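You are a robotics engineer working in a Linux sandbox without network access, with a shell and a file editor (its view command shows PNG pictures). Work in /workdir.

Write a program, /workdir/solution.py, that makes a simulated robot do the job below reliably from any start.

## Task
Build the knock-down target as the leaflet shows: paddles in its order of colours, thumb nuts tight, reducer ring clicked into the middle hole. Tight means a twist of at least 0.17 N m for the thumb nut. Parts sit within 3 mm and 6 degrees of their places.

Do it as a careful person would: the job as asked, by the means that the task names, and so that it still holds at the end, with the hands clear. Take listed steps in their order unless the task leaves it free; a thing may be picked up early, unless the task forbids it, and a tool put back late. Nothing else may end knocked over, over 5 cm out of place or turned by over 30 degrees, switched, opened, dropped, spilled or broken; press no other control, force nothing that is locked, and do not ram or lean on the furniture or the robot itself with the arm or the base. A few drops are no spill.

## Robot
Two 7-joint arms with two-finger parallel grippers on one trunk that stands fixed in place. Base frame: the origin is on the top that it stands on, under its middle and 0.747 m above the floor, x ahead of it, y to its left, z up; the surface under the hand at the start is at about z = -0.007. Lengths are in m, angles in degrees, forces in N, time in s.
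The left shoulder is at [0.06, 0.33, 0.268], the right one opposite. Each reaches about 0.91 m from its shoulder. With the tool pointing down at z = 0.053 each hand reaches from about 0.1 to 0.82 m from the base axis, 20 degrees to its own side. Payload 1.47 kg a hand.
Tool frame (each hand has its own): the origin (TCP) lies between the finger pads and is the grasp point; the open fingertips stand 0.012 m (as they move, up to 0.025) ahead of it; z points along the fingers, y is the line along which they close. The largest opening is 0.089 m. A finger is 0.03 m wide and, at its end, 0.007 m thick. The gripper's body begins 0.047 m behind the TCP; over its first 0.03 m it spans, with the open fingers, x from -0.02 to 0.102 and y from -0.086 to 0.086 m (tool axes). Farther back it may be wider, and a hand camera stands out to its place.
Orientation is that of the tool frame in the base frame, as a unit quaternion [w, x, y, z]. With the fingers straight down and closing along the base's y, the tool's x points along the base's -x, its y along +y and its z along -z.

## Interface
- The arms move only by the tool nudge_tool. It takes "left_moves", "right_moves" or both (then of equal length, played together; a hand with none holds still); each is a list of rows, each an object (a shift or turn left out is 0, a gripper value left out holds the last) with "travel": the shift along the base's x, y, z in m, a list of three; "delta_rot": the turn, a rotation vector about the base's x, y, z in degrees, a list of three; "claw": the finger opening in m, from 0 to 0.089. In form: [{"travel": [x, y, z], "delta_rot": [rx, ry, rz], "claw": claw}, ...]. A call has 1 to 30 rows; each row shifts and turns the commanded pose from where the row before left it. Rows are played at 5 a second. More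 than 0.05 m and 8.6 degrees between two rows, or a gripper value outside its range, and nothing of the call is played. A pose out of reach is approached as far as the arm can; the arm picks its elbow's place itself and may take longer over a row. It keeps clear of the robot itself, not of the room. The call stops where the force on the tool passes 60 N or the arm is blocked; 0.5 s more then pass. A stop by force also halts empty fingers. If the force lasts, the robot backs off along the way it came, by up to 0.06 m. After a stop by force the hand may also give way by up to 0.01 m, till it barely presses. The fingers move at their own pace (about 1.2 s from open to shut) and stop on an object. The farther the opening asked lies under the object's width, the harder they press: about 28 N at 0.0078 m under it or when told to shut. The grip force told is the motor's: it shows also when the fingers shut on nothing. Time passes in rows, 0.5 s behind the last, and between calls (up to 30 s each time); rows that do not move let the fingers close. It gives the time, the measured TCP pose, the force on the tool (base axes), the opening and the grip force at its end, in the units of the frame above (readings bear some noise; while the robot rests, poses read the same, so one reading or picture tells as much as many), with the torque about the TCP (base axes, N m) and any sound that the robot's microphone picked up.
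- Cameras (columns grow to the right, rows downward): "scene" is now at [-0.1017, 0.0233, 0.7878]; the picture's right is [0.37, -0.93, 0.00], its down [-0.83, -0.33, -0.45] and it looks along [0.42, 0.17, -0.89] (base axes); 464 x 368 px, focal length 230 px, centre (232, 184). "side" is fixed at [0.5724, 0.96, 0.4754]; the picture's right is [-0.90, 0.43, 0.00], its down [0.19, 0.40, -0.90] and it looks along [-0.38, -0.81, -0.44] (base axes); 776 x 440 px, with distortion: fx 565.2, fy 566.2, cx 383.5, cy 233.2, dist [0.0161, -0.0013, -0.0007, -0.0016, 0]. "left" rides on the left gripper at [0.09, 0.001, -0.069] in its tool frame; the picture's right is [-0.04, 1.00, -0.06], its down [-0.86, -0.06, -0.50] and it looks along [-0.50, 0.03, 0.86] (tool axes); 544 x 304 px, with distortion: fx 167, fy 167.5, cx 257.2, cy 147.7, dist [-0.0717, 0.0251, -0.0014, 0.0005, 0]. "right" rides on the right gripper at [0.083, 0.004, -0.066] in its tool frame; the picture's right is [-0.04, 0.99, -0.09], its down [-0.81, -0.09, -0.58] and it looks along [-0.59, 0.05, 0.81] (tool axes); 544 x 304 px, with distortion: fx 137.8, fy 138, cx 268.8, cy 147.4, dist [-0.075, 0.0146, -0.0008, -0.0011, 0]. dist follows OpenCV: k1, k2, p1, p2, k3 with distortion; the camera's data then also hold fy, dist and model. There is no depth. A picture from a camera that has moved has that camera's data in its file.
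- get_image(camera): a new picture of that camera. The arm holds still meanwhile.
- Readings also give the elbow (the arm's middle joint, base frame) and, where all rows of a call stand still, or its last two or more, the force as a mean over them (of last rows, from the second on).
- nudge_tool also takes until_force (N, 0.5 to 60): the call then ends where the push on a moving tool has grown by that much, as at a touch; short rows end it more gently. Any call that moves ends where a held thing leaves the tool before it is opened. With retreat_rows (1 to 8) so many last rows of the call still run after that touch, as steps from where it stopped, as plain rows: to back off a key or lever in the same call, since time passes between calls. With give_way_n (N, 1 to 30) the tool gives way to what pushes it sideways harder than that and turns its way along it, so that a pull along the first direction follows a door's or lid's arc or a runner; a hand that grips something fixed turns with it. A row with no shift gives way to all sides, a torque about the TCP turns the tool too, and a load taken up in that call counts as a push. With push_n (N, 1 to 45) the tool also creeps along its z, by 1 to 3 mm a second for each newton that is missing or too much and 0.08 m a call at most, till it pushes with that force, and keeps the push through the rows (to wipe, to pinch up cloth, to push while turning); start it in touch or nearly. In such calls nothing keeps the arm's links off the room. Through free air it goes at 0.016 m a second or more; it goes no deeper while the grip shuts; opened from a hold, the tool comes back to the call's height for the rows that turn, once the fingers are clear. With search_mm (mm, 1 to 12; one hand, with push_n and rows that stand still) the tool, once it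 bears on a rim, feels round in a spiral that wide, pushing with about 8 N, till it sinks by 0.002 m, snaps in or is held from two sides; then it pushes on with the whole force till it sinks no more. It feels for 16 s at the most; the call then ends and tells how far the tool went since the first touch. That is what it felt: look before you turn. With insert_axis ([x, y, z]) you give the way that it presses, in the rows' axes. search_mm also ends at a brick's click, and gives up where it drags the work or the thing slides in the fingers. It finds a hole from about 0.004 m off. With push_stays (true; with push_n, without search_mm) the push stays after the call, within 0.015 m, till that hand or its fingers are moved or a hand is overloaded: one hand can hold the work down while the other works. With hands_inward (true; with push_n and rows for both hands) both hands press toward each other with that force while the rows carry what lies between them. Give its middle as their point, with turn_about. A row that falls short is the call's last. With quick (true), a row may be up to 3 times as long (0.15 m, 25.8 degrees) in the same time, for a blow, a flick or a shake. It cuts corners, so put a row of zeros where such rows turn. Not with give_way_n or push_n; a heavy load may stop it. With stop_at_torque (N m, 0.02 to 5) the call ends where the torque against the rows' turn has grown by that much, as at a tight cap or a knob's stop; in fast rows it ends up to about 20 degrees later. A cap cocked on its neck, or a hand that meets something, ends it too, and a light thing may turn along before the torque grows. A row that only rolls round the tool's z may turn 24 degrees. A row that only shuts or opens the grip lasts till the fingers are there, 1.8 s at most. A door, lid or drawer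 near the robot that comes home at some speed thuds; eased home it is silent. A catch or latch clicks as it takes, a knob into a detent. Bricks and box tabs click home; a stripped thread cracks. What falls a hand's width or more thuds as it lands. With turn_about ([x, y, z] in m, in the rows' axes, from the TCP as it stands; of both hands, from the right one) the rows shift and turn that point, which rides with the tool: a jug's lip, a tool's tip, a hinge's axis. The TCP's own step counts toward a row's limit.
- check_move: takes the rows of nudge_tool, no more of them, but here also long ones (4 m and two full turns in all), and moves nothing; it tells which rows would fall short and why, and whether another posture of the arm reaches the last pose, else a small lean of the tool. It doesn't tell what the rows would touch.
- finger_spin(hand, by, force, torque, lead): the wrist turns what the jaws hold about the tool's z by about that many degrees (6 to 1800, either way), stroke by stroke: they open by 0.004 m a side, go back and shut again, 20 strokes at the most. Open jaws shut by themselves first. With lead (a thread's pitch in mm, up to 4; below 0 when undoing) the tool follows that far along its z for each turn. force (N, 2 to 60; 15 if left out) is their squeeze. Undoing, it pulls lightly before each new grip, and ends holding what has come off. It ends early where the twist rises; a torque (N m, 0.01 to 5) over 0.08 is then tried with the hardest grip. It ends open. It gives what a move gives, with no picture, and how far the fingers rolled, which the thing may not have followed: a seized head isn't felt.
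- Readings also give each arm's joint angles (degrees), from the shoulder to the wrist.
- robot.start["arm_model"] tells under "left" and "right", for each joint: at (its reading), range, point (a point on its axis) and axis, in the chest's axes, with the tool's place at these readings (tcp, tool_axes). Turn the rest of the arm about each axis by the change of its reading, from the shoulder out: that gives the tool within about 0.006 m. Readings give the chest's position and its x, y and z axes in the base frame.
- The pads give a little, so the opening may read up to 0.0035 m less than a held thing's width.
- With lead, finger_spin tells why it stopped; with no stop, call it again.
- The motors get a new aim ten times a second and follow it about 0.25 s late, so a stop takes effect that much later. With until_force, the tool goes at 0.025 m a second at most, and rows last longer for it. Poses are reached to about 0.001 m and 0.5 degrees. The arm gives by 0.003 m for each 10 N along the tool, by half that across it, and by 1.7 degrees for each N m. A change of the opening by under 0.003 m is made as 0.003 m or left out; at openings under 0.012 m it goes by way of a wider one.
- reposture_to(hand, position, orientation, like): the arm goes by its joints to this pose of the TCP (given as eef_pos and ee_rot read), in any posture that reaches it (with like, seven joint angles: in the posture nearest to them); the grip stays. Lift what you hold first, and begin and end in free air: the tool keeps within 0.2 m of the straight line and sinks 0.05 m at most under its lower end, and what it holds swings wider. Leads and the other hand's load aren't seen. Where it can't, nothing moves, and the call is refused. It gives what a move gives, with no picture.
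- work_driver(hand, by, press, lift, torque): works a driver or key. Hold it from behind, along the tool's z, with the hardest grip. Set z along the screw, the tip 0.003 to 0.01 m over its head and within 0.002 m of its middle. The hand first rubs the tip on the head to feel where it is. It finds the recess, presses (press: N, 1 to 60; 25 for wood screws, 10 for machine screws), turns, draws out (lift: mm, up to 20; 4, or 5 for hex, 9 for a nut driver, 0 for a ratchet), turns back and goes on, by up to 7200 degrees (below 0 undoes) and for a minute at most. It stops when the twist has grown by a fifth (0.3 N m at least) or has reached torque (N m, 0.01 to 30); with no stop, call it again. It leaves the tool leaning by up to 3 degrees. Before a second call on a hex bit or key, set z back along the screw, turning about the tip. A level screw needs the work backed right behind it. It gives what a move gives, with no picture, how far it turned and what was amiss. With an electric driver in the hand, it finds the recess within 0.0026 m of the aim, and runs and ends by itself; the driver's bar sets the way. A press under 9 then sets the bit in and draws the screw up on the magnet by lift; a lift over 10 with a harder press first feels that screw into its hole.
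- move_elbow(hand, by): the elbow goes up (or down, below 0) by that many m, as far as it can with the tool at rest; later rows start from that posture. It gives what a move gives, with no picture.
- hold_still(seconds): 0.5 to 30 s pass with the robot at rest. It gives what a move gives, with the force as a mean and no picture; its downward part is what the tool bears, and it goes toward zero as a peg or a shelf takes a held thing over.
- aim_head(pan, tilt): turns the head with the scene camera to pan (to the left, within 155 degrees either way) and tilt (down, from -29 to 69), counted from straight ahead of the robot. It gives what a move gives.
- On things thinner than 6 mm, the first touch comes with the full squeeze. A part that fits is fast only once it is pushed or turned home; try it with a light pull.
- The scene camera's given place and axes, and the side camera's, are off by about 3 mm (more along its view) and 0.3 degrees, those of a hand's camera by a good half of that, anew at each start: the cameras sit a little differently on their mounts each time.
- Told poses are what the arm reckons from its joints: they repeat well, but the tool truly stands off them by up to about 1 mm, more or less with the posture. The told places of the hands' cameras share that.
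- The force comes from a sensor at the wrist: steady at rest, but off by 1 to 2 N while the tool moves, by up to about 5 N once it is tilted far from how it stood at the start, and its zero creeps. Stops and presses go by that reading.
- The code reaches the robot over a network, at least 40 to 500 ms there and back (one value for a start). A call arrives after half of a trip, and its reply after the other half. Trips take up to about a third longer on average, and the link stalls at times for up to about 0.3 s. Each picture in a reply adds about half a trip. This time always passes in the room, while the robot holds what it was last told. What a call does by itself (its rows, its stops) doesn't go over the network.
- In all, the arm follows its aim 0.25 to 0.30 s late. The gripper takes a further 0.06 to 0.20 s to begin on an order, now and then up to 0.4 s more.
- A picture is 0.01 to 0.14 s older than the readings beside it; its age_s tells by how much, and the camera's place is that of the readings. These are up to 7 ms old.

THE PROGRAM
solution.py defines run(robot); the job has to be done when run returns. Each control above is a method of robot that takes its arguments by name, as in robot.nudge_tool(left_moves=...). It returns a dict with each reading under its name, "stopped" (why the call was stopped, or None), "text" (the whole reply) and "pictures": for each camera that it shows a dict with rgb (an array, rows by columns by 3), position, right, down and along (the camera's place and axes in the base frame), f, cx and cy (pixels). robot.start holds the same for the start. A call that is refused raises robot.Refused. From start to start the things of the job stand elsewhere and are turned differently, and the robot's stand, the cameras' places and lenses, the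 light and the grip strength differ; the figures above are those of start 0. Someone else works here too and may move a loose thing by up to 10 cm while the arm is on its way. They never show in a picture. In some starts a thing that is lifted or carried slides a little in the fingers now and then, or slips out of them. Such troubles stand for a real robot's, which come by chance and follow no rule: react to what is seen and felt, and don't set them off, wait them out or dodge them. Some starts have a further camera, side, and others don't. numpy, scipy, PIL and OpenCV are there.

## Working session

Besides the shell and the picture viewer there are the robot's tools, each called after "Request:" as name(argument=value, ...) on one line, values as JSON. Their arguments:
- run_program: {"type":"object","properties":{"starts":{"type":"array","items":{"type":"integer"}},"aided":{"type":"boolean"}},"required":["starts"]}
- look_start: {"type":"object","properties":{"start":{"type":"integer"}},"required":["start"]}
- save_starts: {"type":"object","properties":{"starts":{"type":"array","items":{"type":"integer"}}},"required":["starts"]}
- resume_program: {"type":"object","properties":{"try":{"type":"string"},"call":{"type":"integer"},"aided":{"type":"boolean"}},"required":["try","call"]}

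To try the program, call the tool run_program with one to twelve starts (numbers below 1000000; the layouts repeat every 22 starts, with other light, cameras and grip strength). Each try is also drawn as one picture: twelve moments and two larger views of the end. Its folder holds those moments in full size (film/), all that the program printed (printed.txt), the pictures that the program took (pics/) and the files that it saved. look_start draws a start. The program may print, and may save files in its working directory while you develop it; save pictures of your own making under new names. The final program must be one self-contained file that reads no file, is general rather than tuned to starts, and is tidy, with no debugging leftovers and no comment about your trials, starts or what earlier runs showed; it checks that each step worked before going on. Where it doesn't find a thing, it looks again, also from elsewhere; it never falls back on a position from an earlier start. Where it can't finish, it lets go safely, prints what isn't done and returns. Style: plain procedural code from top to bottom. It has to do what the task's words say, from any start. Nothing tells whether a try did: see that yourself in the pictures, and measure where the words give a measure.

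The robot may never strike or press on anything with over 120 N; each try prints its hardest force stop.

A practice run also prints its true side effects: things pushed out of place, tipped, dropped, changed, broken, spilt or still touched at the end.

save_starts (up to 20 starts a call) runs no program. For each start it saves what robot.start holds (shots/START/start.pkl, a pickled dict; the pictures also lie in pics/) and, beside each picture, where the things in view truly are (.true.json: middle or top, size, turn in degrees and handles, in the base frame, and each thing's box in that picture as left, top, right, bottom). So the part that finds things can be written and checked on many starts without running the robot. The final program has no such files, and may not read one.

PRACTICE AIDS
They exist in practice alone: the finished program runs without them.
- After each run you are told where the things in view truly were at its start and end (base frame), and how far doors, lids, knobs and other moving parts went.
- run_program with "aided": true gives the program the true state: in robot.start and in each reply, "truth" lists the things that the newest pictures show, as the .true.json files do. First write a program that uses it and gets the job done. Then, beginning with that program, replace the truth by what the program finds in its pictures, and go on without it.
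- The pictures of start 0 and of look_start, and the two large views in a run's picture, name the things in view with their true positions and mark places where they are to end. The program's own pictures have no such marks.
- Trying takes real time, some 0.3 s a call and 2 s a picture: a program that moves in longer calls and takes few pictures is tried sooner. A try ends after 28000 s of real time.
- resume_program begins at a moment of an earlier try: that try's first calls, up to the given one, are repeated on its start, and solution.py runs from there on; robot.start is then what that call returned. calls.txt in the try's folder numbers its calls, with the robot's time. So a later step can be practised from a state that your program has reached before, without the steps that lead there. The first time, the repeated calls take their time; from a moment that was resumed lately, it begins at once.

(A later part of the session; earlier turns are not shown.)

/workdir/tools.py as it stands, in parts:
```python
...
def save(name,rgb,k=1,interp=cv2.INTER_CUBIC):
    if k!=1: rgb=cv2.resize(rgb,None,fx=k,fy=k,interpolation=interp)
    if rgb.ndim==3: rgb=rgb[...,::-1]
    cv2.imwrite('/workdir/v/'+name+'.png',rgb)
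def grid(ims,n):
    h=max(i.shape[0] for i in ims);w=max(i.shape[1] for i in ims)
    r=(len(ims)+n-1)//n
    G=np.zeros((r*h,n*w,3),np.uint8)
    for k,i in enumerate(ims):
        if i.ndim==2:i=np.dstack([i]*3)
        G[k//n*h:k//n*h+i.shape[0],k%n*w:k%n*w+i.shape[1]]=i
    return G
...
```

```bash
cd /workdir; ls runs/003_start0 runs/003_start0/pics; head -c 2500 runs/003_start0/printed.txt; grep -E "^goto|reach" runs/003_start0/printed.txt; head -20 runs/003_start0/calls.txt | cut -c1-200
```

```text
runs/003_start0:
calls.txt
film
film.png
pics
pics.pkl
printed.txt
solution.py

runs/003_start0/pics:
000_left.json
000_left.png
000_right.json
000_right.png
000_scene.json
000_scene.png
000_side.json
000_side.png
004_left.json
004_left.png
006_left.json
006_left.png
008_left.json
008_left.png
011_left.json
011_left.png
013_left.json
013_left.png
015_left.json
015_left.png
018_left.json
018_left.png
020_left.json
020_left.png
022_left.json
022_left.png
025_left.json
025_left.png
027_left.json
027_left.png
029_left.json
029_left.png
033_left.json
033_left.png
035_left.json
035_left.png
038_left.json
038_left.png
042_left.json
042_left.png
045_left.json
045_left.png
047_left.json
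047_left.png
049_left.json
049_left.png
051_left.json
051_left.png
054_left.json
054_left.png
056_left.json
056_left.png
057_scene.json
057_scene.png
['Refused', 'start']
clock: 3.3
left_eef_pos: [0.3671, 0.5254, 0.3413]
left_ee_rot: [0.0, 0.0, 1.0, 0.0]
left_ft_force: [0.0, 0.0, 0.1]
left_ft_torque: [0.01, 0.0, 0.01]
left_finger_gap: 0.0889
left_grip_force: 0.0
left_joint angles: [-61.9, -24.6, 23.2, 120.0, 9.5, 82.9, 138.2]
left_elbow: [0.041, 0.251, 0.5551]
right_eef_pos: [0.3501, -0.2996, 0.2993]
right_ee_rot: [0.0, 0.0, 1.0, 0.0]
right_ft_force: [-0.1, 0.1, 0.0]
right_ft_torque: [-0.01, -0.01, 0.0]
right_finger_gap: 0.0889
right_grip_force: 0.1
right_joint angles: [21.7, -38.1, -11.6, 137.6, -7.3, 80.1, -166.2]
right_elbow: [-0.0669, -0.3919, 0.5301]
right joints allow a turn about the tool's z of: [360.0, -90.0]
chest position: [-0.0, -0.0, 0.2679]
chest axes: [[1.0, 0.0, 0.0], [0.0, 1.0, 0.0], [0.0, 0.0, 1.0]]
head pan, tilt: [21.8, 63.3]
dict_keys(['stopped', 'text', 'clock', 'left_eef_pos', 'left_ee_rot', 'left_ft_force', 'left_ft_torque', 'left_finger_gap', 'left_grip_force', 'left_joint angles', 'left_elbow', 'right_eef_pos', 'right_ee_rot', 'right_ft_force', 'right_ft_torque', 'right_finger_gap', 'right_grip_force', 'right_joint angles', 'right_elbow', "right joints allow a turn about the tool's z of", 'chest position', 'chest axes', 'head pan, tilt', 'truth', 'pictures']) dict_keys([])
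goto left [0.33, 0.2, 0.15] 0.040000624995117244 clock: 39.5
left_eef_pos: [0.37, 0.2002, 0.1499]
left_ee_rot: [0.002, -0.168, 0.986, 0.001]
left_ft_force: [0.4, 0.1, -0.1]
left_ft_torque: [0.0, 0.06, 0.0]
left_finger_gap: 0.0889
left_grip_force: 0.0
left_joint angles: [-56.3, -65.1, 68.2, 145.3, 58.4, 80.8, 175.4]
left_elbow: [-0.0421, 0.0889, 0.409]
left hand out of reach, approached as far as the arm can: row 3 (row 3: the arm would meet the robot's body; short by 0.002 m and 3.0 degrees)
right_eef_pos: [0.35, -0.2996, 0.2994]
right_ee_rot: [0.0, 0.0, 1.0, 0.0]
right_ft_force: [0.1, 0.2, 0.0]
right_ft_torque: [-0.03, 0.01, 0.0]
right_finger_gap: 0.0889
right_grip_force: 0.0
right_joint angles: [21.8, -38.2, -11.6, 137.6, -7.3, 80.1, -166.2]
right_elbow: [-0.0669, -0.3919, 0.5301]
left joints allow a turn about the tool's z of: [360.0, 0.0]
chest position: [-0.0, -0.0, 0.2679]
chest axes: [[1.0, 0.0, 0.0], [0.0, 1.0, 0.0], [0.0, 0.0, 1.0]]
head pan, tilt: [21.8, 63.3]
goto left [0.301 0.36  0.066] 0.1927725602880244 clock: 40.4
left_eef_pos: [0.3699, 0.2006, 0.1497]
left_ee_rot: [0.001, -0.168, 0.986, 0.001]
left_ft_force: [0.3, 0.1, 0.0]
left_ft_torque: [0.0, 0.05, -0.01]
left_finger_gap: 0.0889
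left_grip_goto left [0.33, 0.2, 0.15] 0.040000624995117244 clock: 39.5
left hand out of reach, approached as far as the arm can: row 3 (row 3: the arm would meet the robot's body; short by 0.002 m and 3.0 degrees)
goto left [0.301 0.36  0.066] 0.1927725602880244 clock: 40.4
left hand out of reach, approached as far as the arm can: row 1 (row 1: the arm would meet the robot's body; short by 0.022 m and 8.0 degrees)
goto left [0.301 0.29  0.066] 0.1405178280503937 clock: 41.7
left hand out of reach, approached as far as the arm can: row 1 (row 1: the arm would meet the robot's body; short by 0.016 m and 8.0 degrees)
goto left [0.301 0.22  0.066] 0.11013291969252428 clock: 43.0
left hand out of reach, approached as far as the arm can: row 1 (row 1: the arm would meet the robot's body; short by 0.012 m and 8.0 degrees)
goto left [0.301 0.15  0.066] 0.1196380374295734 clock: 44.2
left hand out of reach, approached as far as the arm can: row 1 (row 1: the arm would meet the robot's body; short by 0.013 m and 8.0 degrees)
goto left [0.301 0.09  0.066] 0.15487175339615677 clock: 45.5
left hand out of reach, approached as far as the arm can: row 1 (row 1: the arm would meet the robot's body; short by 0.017 m and 8.0 degrees)
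goto left [0.301 0.02  0.066] 0.21064011963536292 clock: 46.8
left hand out of reach, approached as far as the arm can: row 1 (row 1: the arm would meet the robot's body; short by 0.023 m and 8.0 degrees)
goto left [ 0.301 -0.04   0.066] 0.2638963053928569 clock: 48.0
left hand out of reach, approached as far as the arm can: row 1 (row 1: the arm would meet the robot's body; short by 0.029 m and 8.0 degrees)
1 3.3 s nudge_tool
2 5.9 s nudge_tool
3 6.1 s get_image
4 7.9 s nudge_tool
5 8.2 s get_image
6 9.7 s nudge_tool
7 9.9 s get_image
8 11.4 s nudge_tool
9 11.6 s get_image
10 13.1 s nudge_tool
11 13.3 s get_image
12 14.9 s nudge_tool
13 15.1 s get_image
14 16.6 s nudge_tool
15 16.9 s get_image
16 18.6 s nudge_tool
17 18.8 s get_image
18 20.3 s nudge_tool
19 20.6 s get_image
20 22.0 s nudge_tool
```

```bash
cd /workdir; cat >> tools.py <<'E'
def proj(p,X):
    X=np.asarray(X,float); d=X-p['position']
    z=d@p['along']; zz=np.where(z>1e-3,z,1e-3); x=d@p['right']/zz; y=d@p['down']/zz
    k1,k2,p1,p2,k3=p.get('dist',np.zeros(5)); r=np.minimum(x*x+y*y,30)
    g=1+r*(k1+r*(k2+r*k3))
    u=p['f']*(x*g+2*p1*x*y+p2*(r+2*x*x))+p['cx']; v=p.get('fy',p['f'])*(y*g+p1*(r+2*y*y)+2*p2*x*y)+p['cy']
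    return np.stack([np.where(z>1e-3,u,-1e4),v],-1)
def warp(p,X):
    uv=proj(p,X).astype(np.float32)
    return cv2.remap(p['rgb'],uv[...,0],uv[...,1],cv2.INTER_CUBIC)
def load(r): return pickle.load(open(glob.glob(f'/workdir/runs/{r}*/pics.pkl')[0],'rb'))
E
python3 -c "
from tools import *
P=load('003')
TL=np.array([0.671,0.415,0.2416]);BL=np.array([0.526,0.431,-0.007]);BR=np.array([0.490,0.029,-0.006])
u=BR-BL;v=TL-BL
k=1;ims=[]
for b,aa in ((0.75,(.125,.375,.625,.875)),(0.47,(.875,.625,.375,.125)),(0.17,(.25,.5,.75))):
    for a in aa:
        A,B=np.meshgrid(np.linspace(a-.14,a+.14,452),np.linspace(b+.18,b-.18,416))
        ims.append(warp(P[k],BL+A[...,None]*u+B[...,None]*v));k+=1
ims[4:8]=ims[4:8][::-1]
save('leaf',grid(ims,4))
save('back',grid([P[i]['rgb'][::-1,::-1] for i in (0,12,13,14)],2),1.7)
"
```

```text
(no output)
```

View /workdir/v/leaf.png

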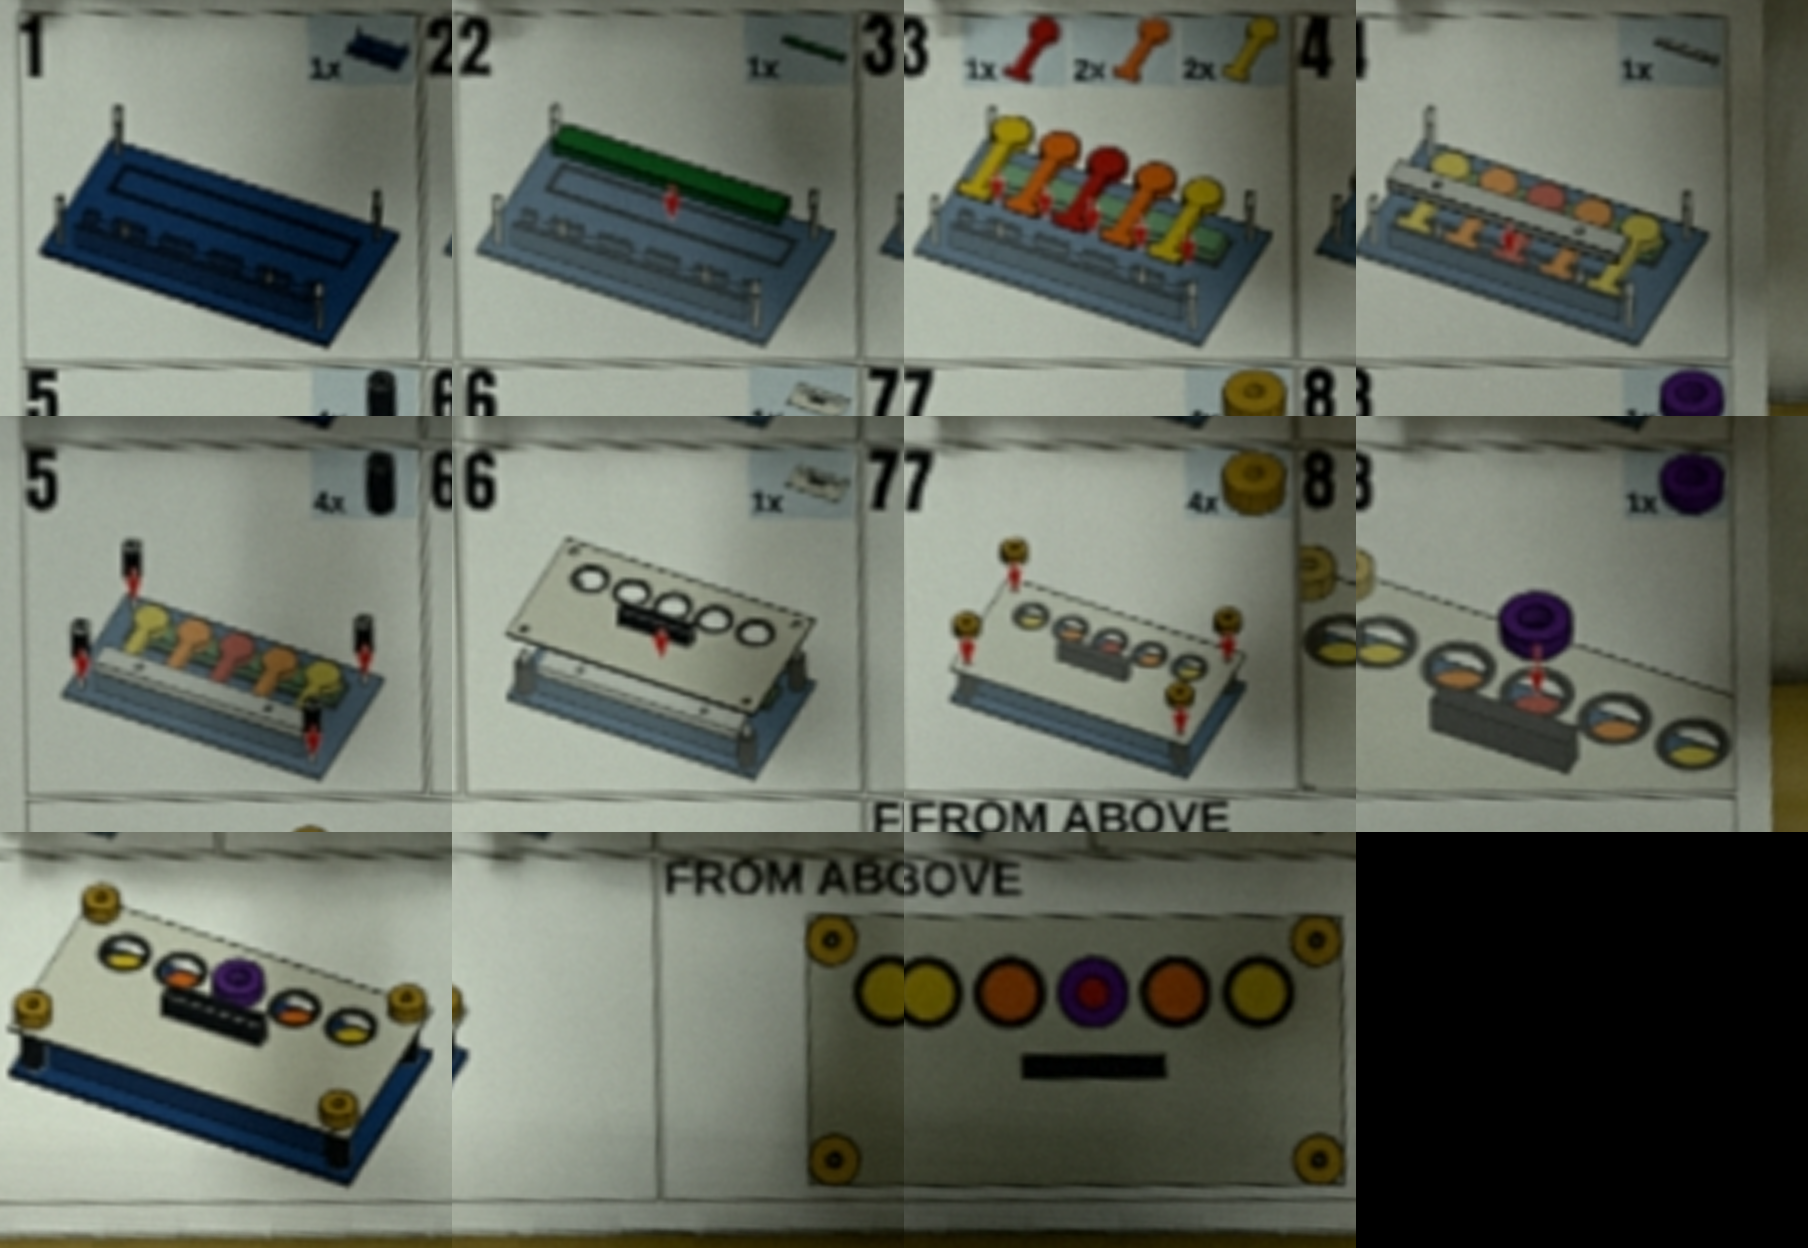

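View /workdir/v/back.png

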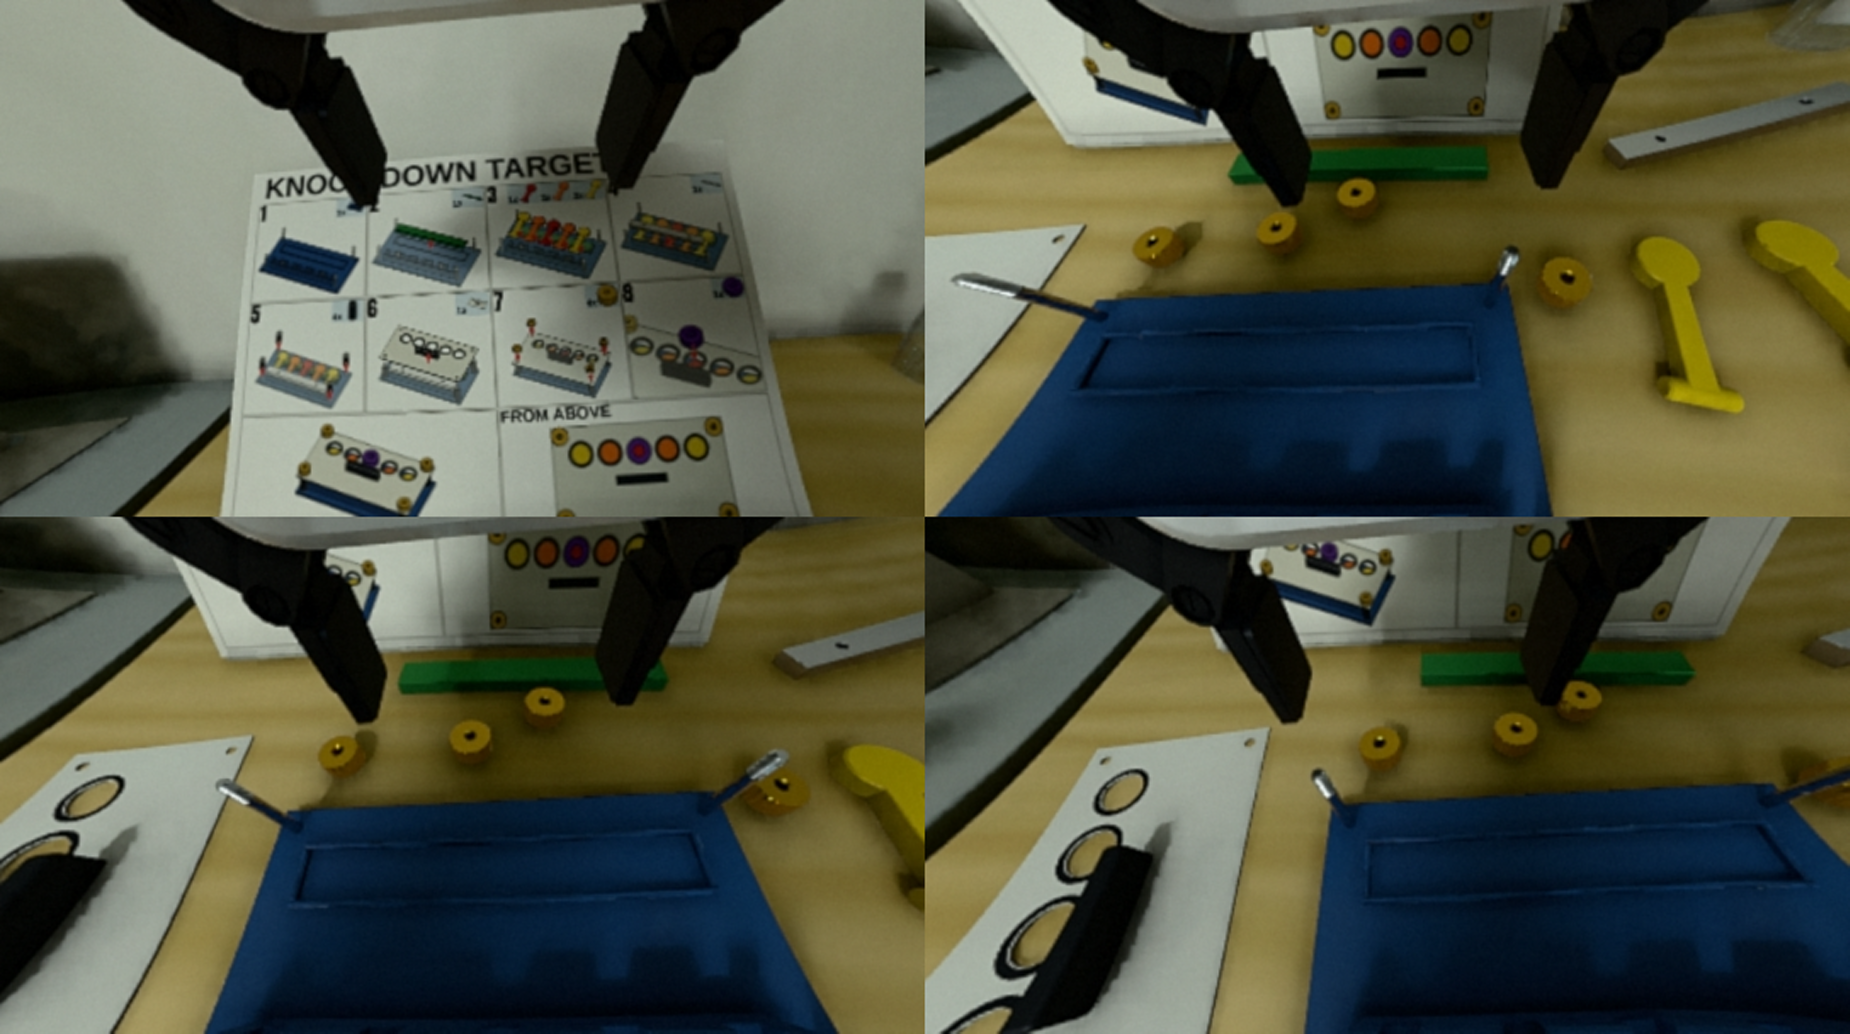

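```bash
cd /workdir; cat > base.py <<'E'
import numpy as np, pickle, cv2, time
from scipy.spatial.transform import Rotation as Rot
S={}
SH={'left':np.array([0.06,0.33]),'right':np.array([0.06,-0.33])}
SG={'left':-1,'right':1}
def note(r):
    S.update({k:v for k,v in r.items() if k!='pictures'}); return r
def pose(h):
    q=S[h+'_ee_rot']
    return np.array(S[h+'_eef_pos']),Rot.from_quat([q[1],q[2],q[3],q[0]]).as_matrix()
def down(yaw,pitch=0):
    c,s=np.cos(np.radians(yaw)),np.sin(np.radians(yaw))
    return np.array([[c,s,0],[s,-c,0],[0,0,-1.]])@Rot.from_euler('y',pitch,degrees=True).as_matrix()
def wrap(a): return (a+180)%360-180
def extra(r): return [l for l in r['text'].split('\n') if not l.startswith(('left_','right_','chest','head','clock'))]
def az(h,p): return np.degrees(np.arctan2(p[1]-SH[h][1],p[0]-SH[h][0]))
def posture(robot,h,p,R):
    a=az(h,p); yaw=np.degrees(np.arctan2(R[0,1],-R[1,1]))
    q=Rot.from_matrix(R).as_quat()
    try:
        r=note(robot.reposture_to(hand=h,position=list(map(float,p)),orientation=[q[3],q[0],q[1],q[2]],like=[SG[h]*a,0,0,110,0,70,SG[h]*wrap(a-yaw)]))
        print('posture',h,p,r[h+'_eef_pos'],r[h+'_joint angles'],extra(r),r['clock'])
    except robot.Refused as e: print('refused',h,p,e)
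def goto(robot,h,p,R,claw=None,step=0.04,**kw):
    p0,R0=pose(h)
    d=np.array(p)-p0; rv=np.degrees(Rot.from_matrix(R@R0.T).as_rotvec())
    n=int(max(1,np.ceil(np.linalg.norm(d)/step),np.ceil(np.linalg.norm(rv)/8)))
    row={'travel':(d/n).tolist(),'delta_rot':(rv/n).tolist()}
    if claw is not None: row['claw']=claw
    r=note(robot.nudge_tool(**{h+'_moves':[row]*n},**kw))
    e=np.linalg.norm(pose(h)[0]-p)
    if r['stopped'] or e>0.002: print('goto',h,p,round(e,4),r['stopped'],extra(r),r[h+'_joint angles'])
    return r
PICS=[]
def snap(robot,h,tag=''):
    r=note(robot.get_image(camera=h)); p=r['pictures'][h]; p['tag']=tag;p['truth']=r.get('truth'); p['cam']=h
    if h!='scene' and h!='side': p['pose']=pose(h); p['gap']=S[h+'_finger_gap']
    PICS.append(p); return p
def run(robot):
    note(robot.start)
    try: main(robot)
    finally: pickle.dump(PICS,open('pics.pkl','wb'))
E
cat base.py > solution.py; cat >> solution.py <<'E'
def main(robot):
    posture(robot,'left',[0.35,0.62,0.35],down(45))
    h='right'
    posture(robot,h,[0.3,0.0,0.25],down(90))
    t=time.time()
    r=robot.check_move(right_moves=[{'travel':[-0.2,0,-0.2]},{'travel':[0.1,0.3,0]},{'travel':[0.2,0.1,0]}]); print(r.keys(),r['text'],time.time()-t)
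    r=robot.check_move(right_moves=[{'travel':[0,0,-0.1]}]); print(r['text'])
    r=robot.get_image(camera=h); print(r.keys(),r['text'])
    def look(x,y,z,yaw,tag,pitch=0,back=0.04):
        R=down(yaw,pitch)
        goto(robot,h,np.array([x,y,z])-back*R[:,0],R); snap(robot,h,tag)
    for yaw in (0,90,180):
        look(0.297,0.18,0.2,yaw,'back')
        for y in (0.13,0.2,0.27): look(0.26,y,0.085,yaw,'rail')
    for x,y,tag in ((0.225,0.034,'spacer'),(0.368,0.016,'paddle'),(0.41,0.136,'nut'),(0.41,-0.15,'ring'),(0.47,-0.039,'bar')):
        p,_=pose(h); goto(robot,h,[p[0],p[1],0.1],pose(h)[1])
        look(x,y,0.1,180,tag)
        look(x,y,0.055 if tag=='spacer' else 0.04,180,tag,back=0.0)
    goto(robot,h,[0.4,-0.03,0.15],down(180))
    goto(robot,h,[0.17,-0.1,0.15],down(90))
    for g in (0.089,0.06,0.04,0.025,0.012,0.0):
        goto(robot,h,[0.17,-0.1,0.03],down(90))
        note(robot.nudge_tool(right_moves=[{'claw':g}]))
        snap(robot,h,'grip')
        r=goto(robot,h,[0.17,-0.1,0.0],down(90),step=0.0015,until_force=3)
        print(g,r['right_finger_gap'],r['right_eef_pos'],r['right_ft_force'],r['clock'])
    goto(robot,h,[0.2,-0.1,0.15],down(90),claw=0.05)
    for yaw in (90,):
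        goto(robot,h,[0.3,0.15,0.15],down(90))
        snap(robot,'side')
E
```

```text
(no output)
```

Request:
run_program(starts=[1], aided=true)

```text
start 1: the program ran to its end; ended at 93 s after 83 calls; force stops 0; side effects: none; picture: runs/004_start1/film.png
truly, at the start (base frame, m): target back middle [0.297, 0.209, 0.025], turned -87.0 degrees; buffer strip middle [0.476, 0.213, 0.001], turned -91.0 degrees; yellow paddle middle [0.135, 0.045, 0.0], turned -75.0 degrees; orange paddle middle [0.261, -0.042, 0.0], turned 80.0 degrees; red paddle middle [0.273, -0.111, 0.0], turned -69.0 degrees; orange paddle middle [0.368, 0.016, 0.0], turned 95.0 degrees; yellow paddle middle [0.383, -0.072, 0.0], turned -96.0 degrees; keeper bar middle [0.487, -0.039, 0.0], turned -81.0 degrees; spacer middle [0.183, 0.266, 0.013], turned -142.0 degrees; spacer middle [0.199, 0.169, 0.013], turned 179.0 degrees; spacer middle [0.135, 0.191, 0.013], turned 158.0 degrees; spacer middle [0.225, 0.034, 0.013], turned 178.0 degrees; face plate middle [0.27, 0.428, 0.006], turned -2.0 degrees; thumb nut middle [0.432, 0.295, 0.003], turned 174.0 degrees; thumb nut middle [0.409, 0.227, 0.003], turned -174.0 degrees; thumb nut middle [0.41, 0.136, 0.003], turned -160.0 degrees
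truly, at the end (base frame, m): target back middle [0.297, 0.209, 0.025], turned -87.0 degrees; buffer strip middle [0.476, 0.213, 0.001], turned -91.0 degrees; yellow paddle middle [0.135, 0.045, 0.0], turned -75.0 degrees; orange paddle middle [0.261, -0.042, 0.0], turned 80.0 degrees; red paddle middle [0.273, -0.111, 0.0], turned -69.0 degrees; orange paddle middle [0.368, 0.016, 0.0], turned 95.0 degrees; yellow paddle middle [0.383, -0.072, 0.0], turned -96.0 degrees; keeper bar middle [0.487, -0.039, 0.0], turned -81.0 degrees; spacer middle [0.183, 0.266, 0.013], turned -142.0 degrees; spacer middle [0.199, 0.169, 0.013], turned 179.0 degrees; spacer middle [0.135, 0.191, 0.013], turned 158.0 degrees; spacer middle [0.225, 0.034, 0.013], turned 178.0 degrees; face plate middle [0.27, 0.428, 0.006], turned -2.0 degrees; thumb nut middle [0.432, 0.295, 0.003], turned 174.0 degrees; thumb nut middle [0.409, 0.227, 0.003], turned -174.0 degrees; thumb nut middle [0.41, 0.136, 0.003], turned -160.0 degrees
g as the tool got ["right joints allow a turn about the tool's z of: [10.0, -140.0]", "stopped in row 12 (right hand): the force on the tool changed by as much as was asked; the commanded pose now lies on the row's line, as far along as the tool got"] [23.1, -13.2, 50.6, 171.0, 30.6, 20.2, -46.0]
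0.06 0.06 [0.1702, -0.1002, 0.0156] [0.0, 0.0, 0.6] 69.7
goto right [0.17, -0.1, 0.0] 0.0185 stopped in row 10 (right hand): the force on the tool changed by as much as was asked; the commanded pose now lies on the row's line, as far along as the tool got ["right joints allow a turn about the tool's z of: [10.0, -140.0]", "stopped in row 10 (right hand): the force on the tool changed by as much as was asked; the commanded pose now lies on the row's line, as far along as the tool got"] [24.0, -14.3, 50.0, 170.9, 31.1, 21.4, -46.2]
0.04 0.04 [0.17, -0.0996, 0.0185] [0.1, -0.5, 1.0] 74.4
goto right [0.17, -0.1, 0.0] 0.0197 stopped in row 9 (right hand): the force on the tool changed by as much as was asked; the commanded pose now lies on the row's line, as far along as the tool got ["right joints allow a turn about the tool's z of: [10.0, -140.0]", "stopped in row 9 (right hand): the force on the tool changed by as much as was asked; the commanded pose now lies on the row's line, as far along as the tool got"] [25.1, -14.8, 48.9, 171.1, 32.3, 21.5, -47.2]
0.025 0.0248 [0.1699, -0.1001, 0.0197] [0.4, -0.4, 0.1] 78.9
goto right [0.17, -0.1, 0.0] 0.0198 stopped in row 9 (right hand): the force on the tool changed by as much as was asked; the commanded pose now lies on the row's line, as far along as the tool got ["right joints allow a turn about the tool's z of: [20.0, -150.0]", "stopped in row 9 (right hand): the force on the tool changed by as much as was asked; the commanded pose now lies on the row's line, as far along as the tool got"] [24.6, -14.7, 49.3, 170.9, 31.0, 21.8, -46.3]
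0.012 0.012 [0.1697, -0.1003, 0.0198] [0.4, -0.4, 0.2] 83.5
goto right [0.17, -0.1, 0.0] 0.0188 stopped in row 10 (right hand): the force on the tool changed by as much as was asked; the commanded pose now lies on the row's line, as far along as the tool got ["right joints allow a turn about the tool's z of: [20.0, -150.0]", "stopped in row 10 (right hand): the force on the tool changed by as much as was asked; the commanded pose now lies on the row's line, as far along as the tool got"] [24.4, -14.2, 49.3, 170.9, 30.6, 21.3, -46.2]
0.0 0.0 [0.1708, -0.0998, 0.0188] [0.6, -0.3, 0.5] 88.2
```

```bash
cd /workdir; cut -c1-420 runs/004_start1/printed.txt | head -24; python3 -c "
from tools import *
P=load('004')
print([p['tag'] for p in P])
def br(i): return (255*(P[i]['rgb']/255.)**0.7).astype(np.uint8)[::-1,::-1]
save('a',grid([br(i) for i in (1,3,5,6,9,11)],2),1.6)
save('b',grid([br(i) for i in (13,15,17,19,21,25)],2),1.6)
"
```

```text
posture left [0.35, 0.62, 0.35] [0.3501, 0.6201, 0.3499] [-40.7, -13.1, -3.8, 110.6, -0.7, 82.5, 0.6] [] 3.6
posture right [0.3, 0.0, 0.25] [0.2999, 0.0002, 0.25] [58.8, -12.5, -4.4, 126.5, -1.1, 66.0, -34.9] [] 6.3
dict_keys(['stopped', 'text', 'right hand would fall short', 'truth', 'pictures']) right hand would fall short: row 1, 2, 3 (row 1: the arm would meet the robot's body; short by 0.009 m and 0.0 degrees; no clear posture reaches the last pose from here) 0.5278024673461914
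every row is in reach
dict_keys(['stopped', 'text', 'taken', 'truth', 'pictures']) taken
goto right [0.17, -0.1, 0.0] 0.0068 stopped in row 19 (right hand): the force on the tool changed by as much as was asked; the commanded pose now lies on the row's line, as far along as the tool got ["right joints allow a turn about the tool's z of: [0.0, -140.0]", "stopped in row 19 (right hand): the force on the tool changed by as much as was asked; the commanded pose now lies on the row's line, as far along as the
0.089 0.0888 [0.1696, -0.0995, 0.0068] [0.2, 0.2, 0.2] 64.4
goto right [0.17, -0.1, 0.0] 0.0156 stopped in row 12 (right hand): the force on the tool changed by as much as was asked; the commanded pose now lies on the row's line, as far along as the tool got ["right joints allow a turn about the tool's z of: [10.0, -140.0]", "stopped in row 12 (right hand): the force on the tool changed by as much as was asked; the commanded pose now lies on the row's line, as far along as th
0.06 0.06 [0.1702, -0.1002, 0.0156] [0.0, 0.0, 0.6] 69.7
goto right [0.17, -0.1, 0.0] 0.0185 stopped in row 10 (right hand): the force on the tool changed by as much as was asked; the commanded pose now lies on the row's line, as far along as the tool got ["right joints allow a turn about the tool's z of: [10.0, -140.0]", "stopped in row 10 (right hand): the force on the tool changed by as much as was asked; the commanded pose now lies on the row's line, as far along as th
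0.04 0.04 [0.17, -0.0996, 0.0185] [0.1, -0.5, 1.0] 74.4
goto right [0.17, -0.1, 0.0] 0.0197 stopped in row 9 (right hand): the force on the tool changed by as much as was asked; the commanded pose now lies on the row's line, as far along as the tool got ["right joints allow a turn about the tool's z of: [10.0, -140.0]", "stopped in row 9 (right hand): the force on the tool changed by as much as was asked; the commanded pose now lies on the row's line, as far along as the 
0.025 0.0248 [0.1699, -0.1001, 0.0197] [0.4, -0.4, 0.1] 78.9
goto right [0.17, -0.1, 0.0] 0.0198 stopped in row 9 (right hand): the force on the tool changed by as much as was asked; the commanded pose now lies on the row's line, as far along as the tool got ["right joints allow a turn about the tool's z of: [20.0, -150.0]", "stopped in row 9 (right hand): the force on the tool changed by as much as was asked; the commanded pose now lies on the row's line, as far along as the 
0.012 0.012 [0.1697, -0.1003, 0.0198] [0.4, -0.4, 0.2] 83.5
goto right [0.17, -0.1, 0.0] 0.0188 stopped in row 10 (right hand): the force on the tool changed by as much as was asked; the commanded pose now lies on the row's line, as far along as the tool got ["right joints allow a turn about the tool's z of: [20.0, -150.0]", "stopped in row 10 (right hand): the force on the tool changed by as much as was asked; the commanded pose now lies on the row's line, as far along as th
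0.0 0.0 [0.1708, -0.0998, 0.0188] [0.6, -0.3, 0.5] 88.2
['back', 'rail', 'rail', 'rail', 'back', 'rail', 'rail', 'rail', 'back', 'rail', 'rail', 'rail', 'spacer', 'spacer', 'paddle', 'paddle', 'nut', 'nut', 'ring', 'ring', 'bar', 'bar', 'grip', 'grip', 'grip', 'grip', 'grip', 'grip', '']
```

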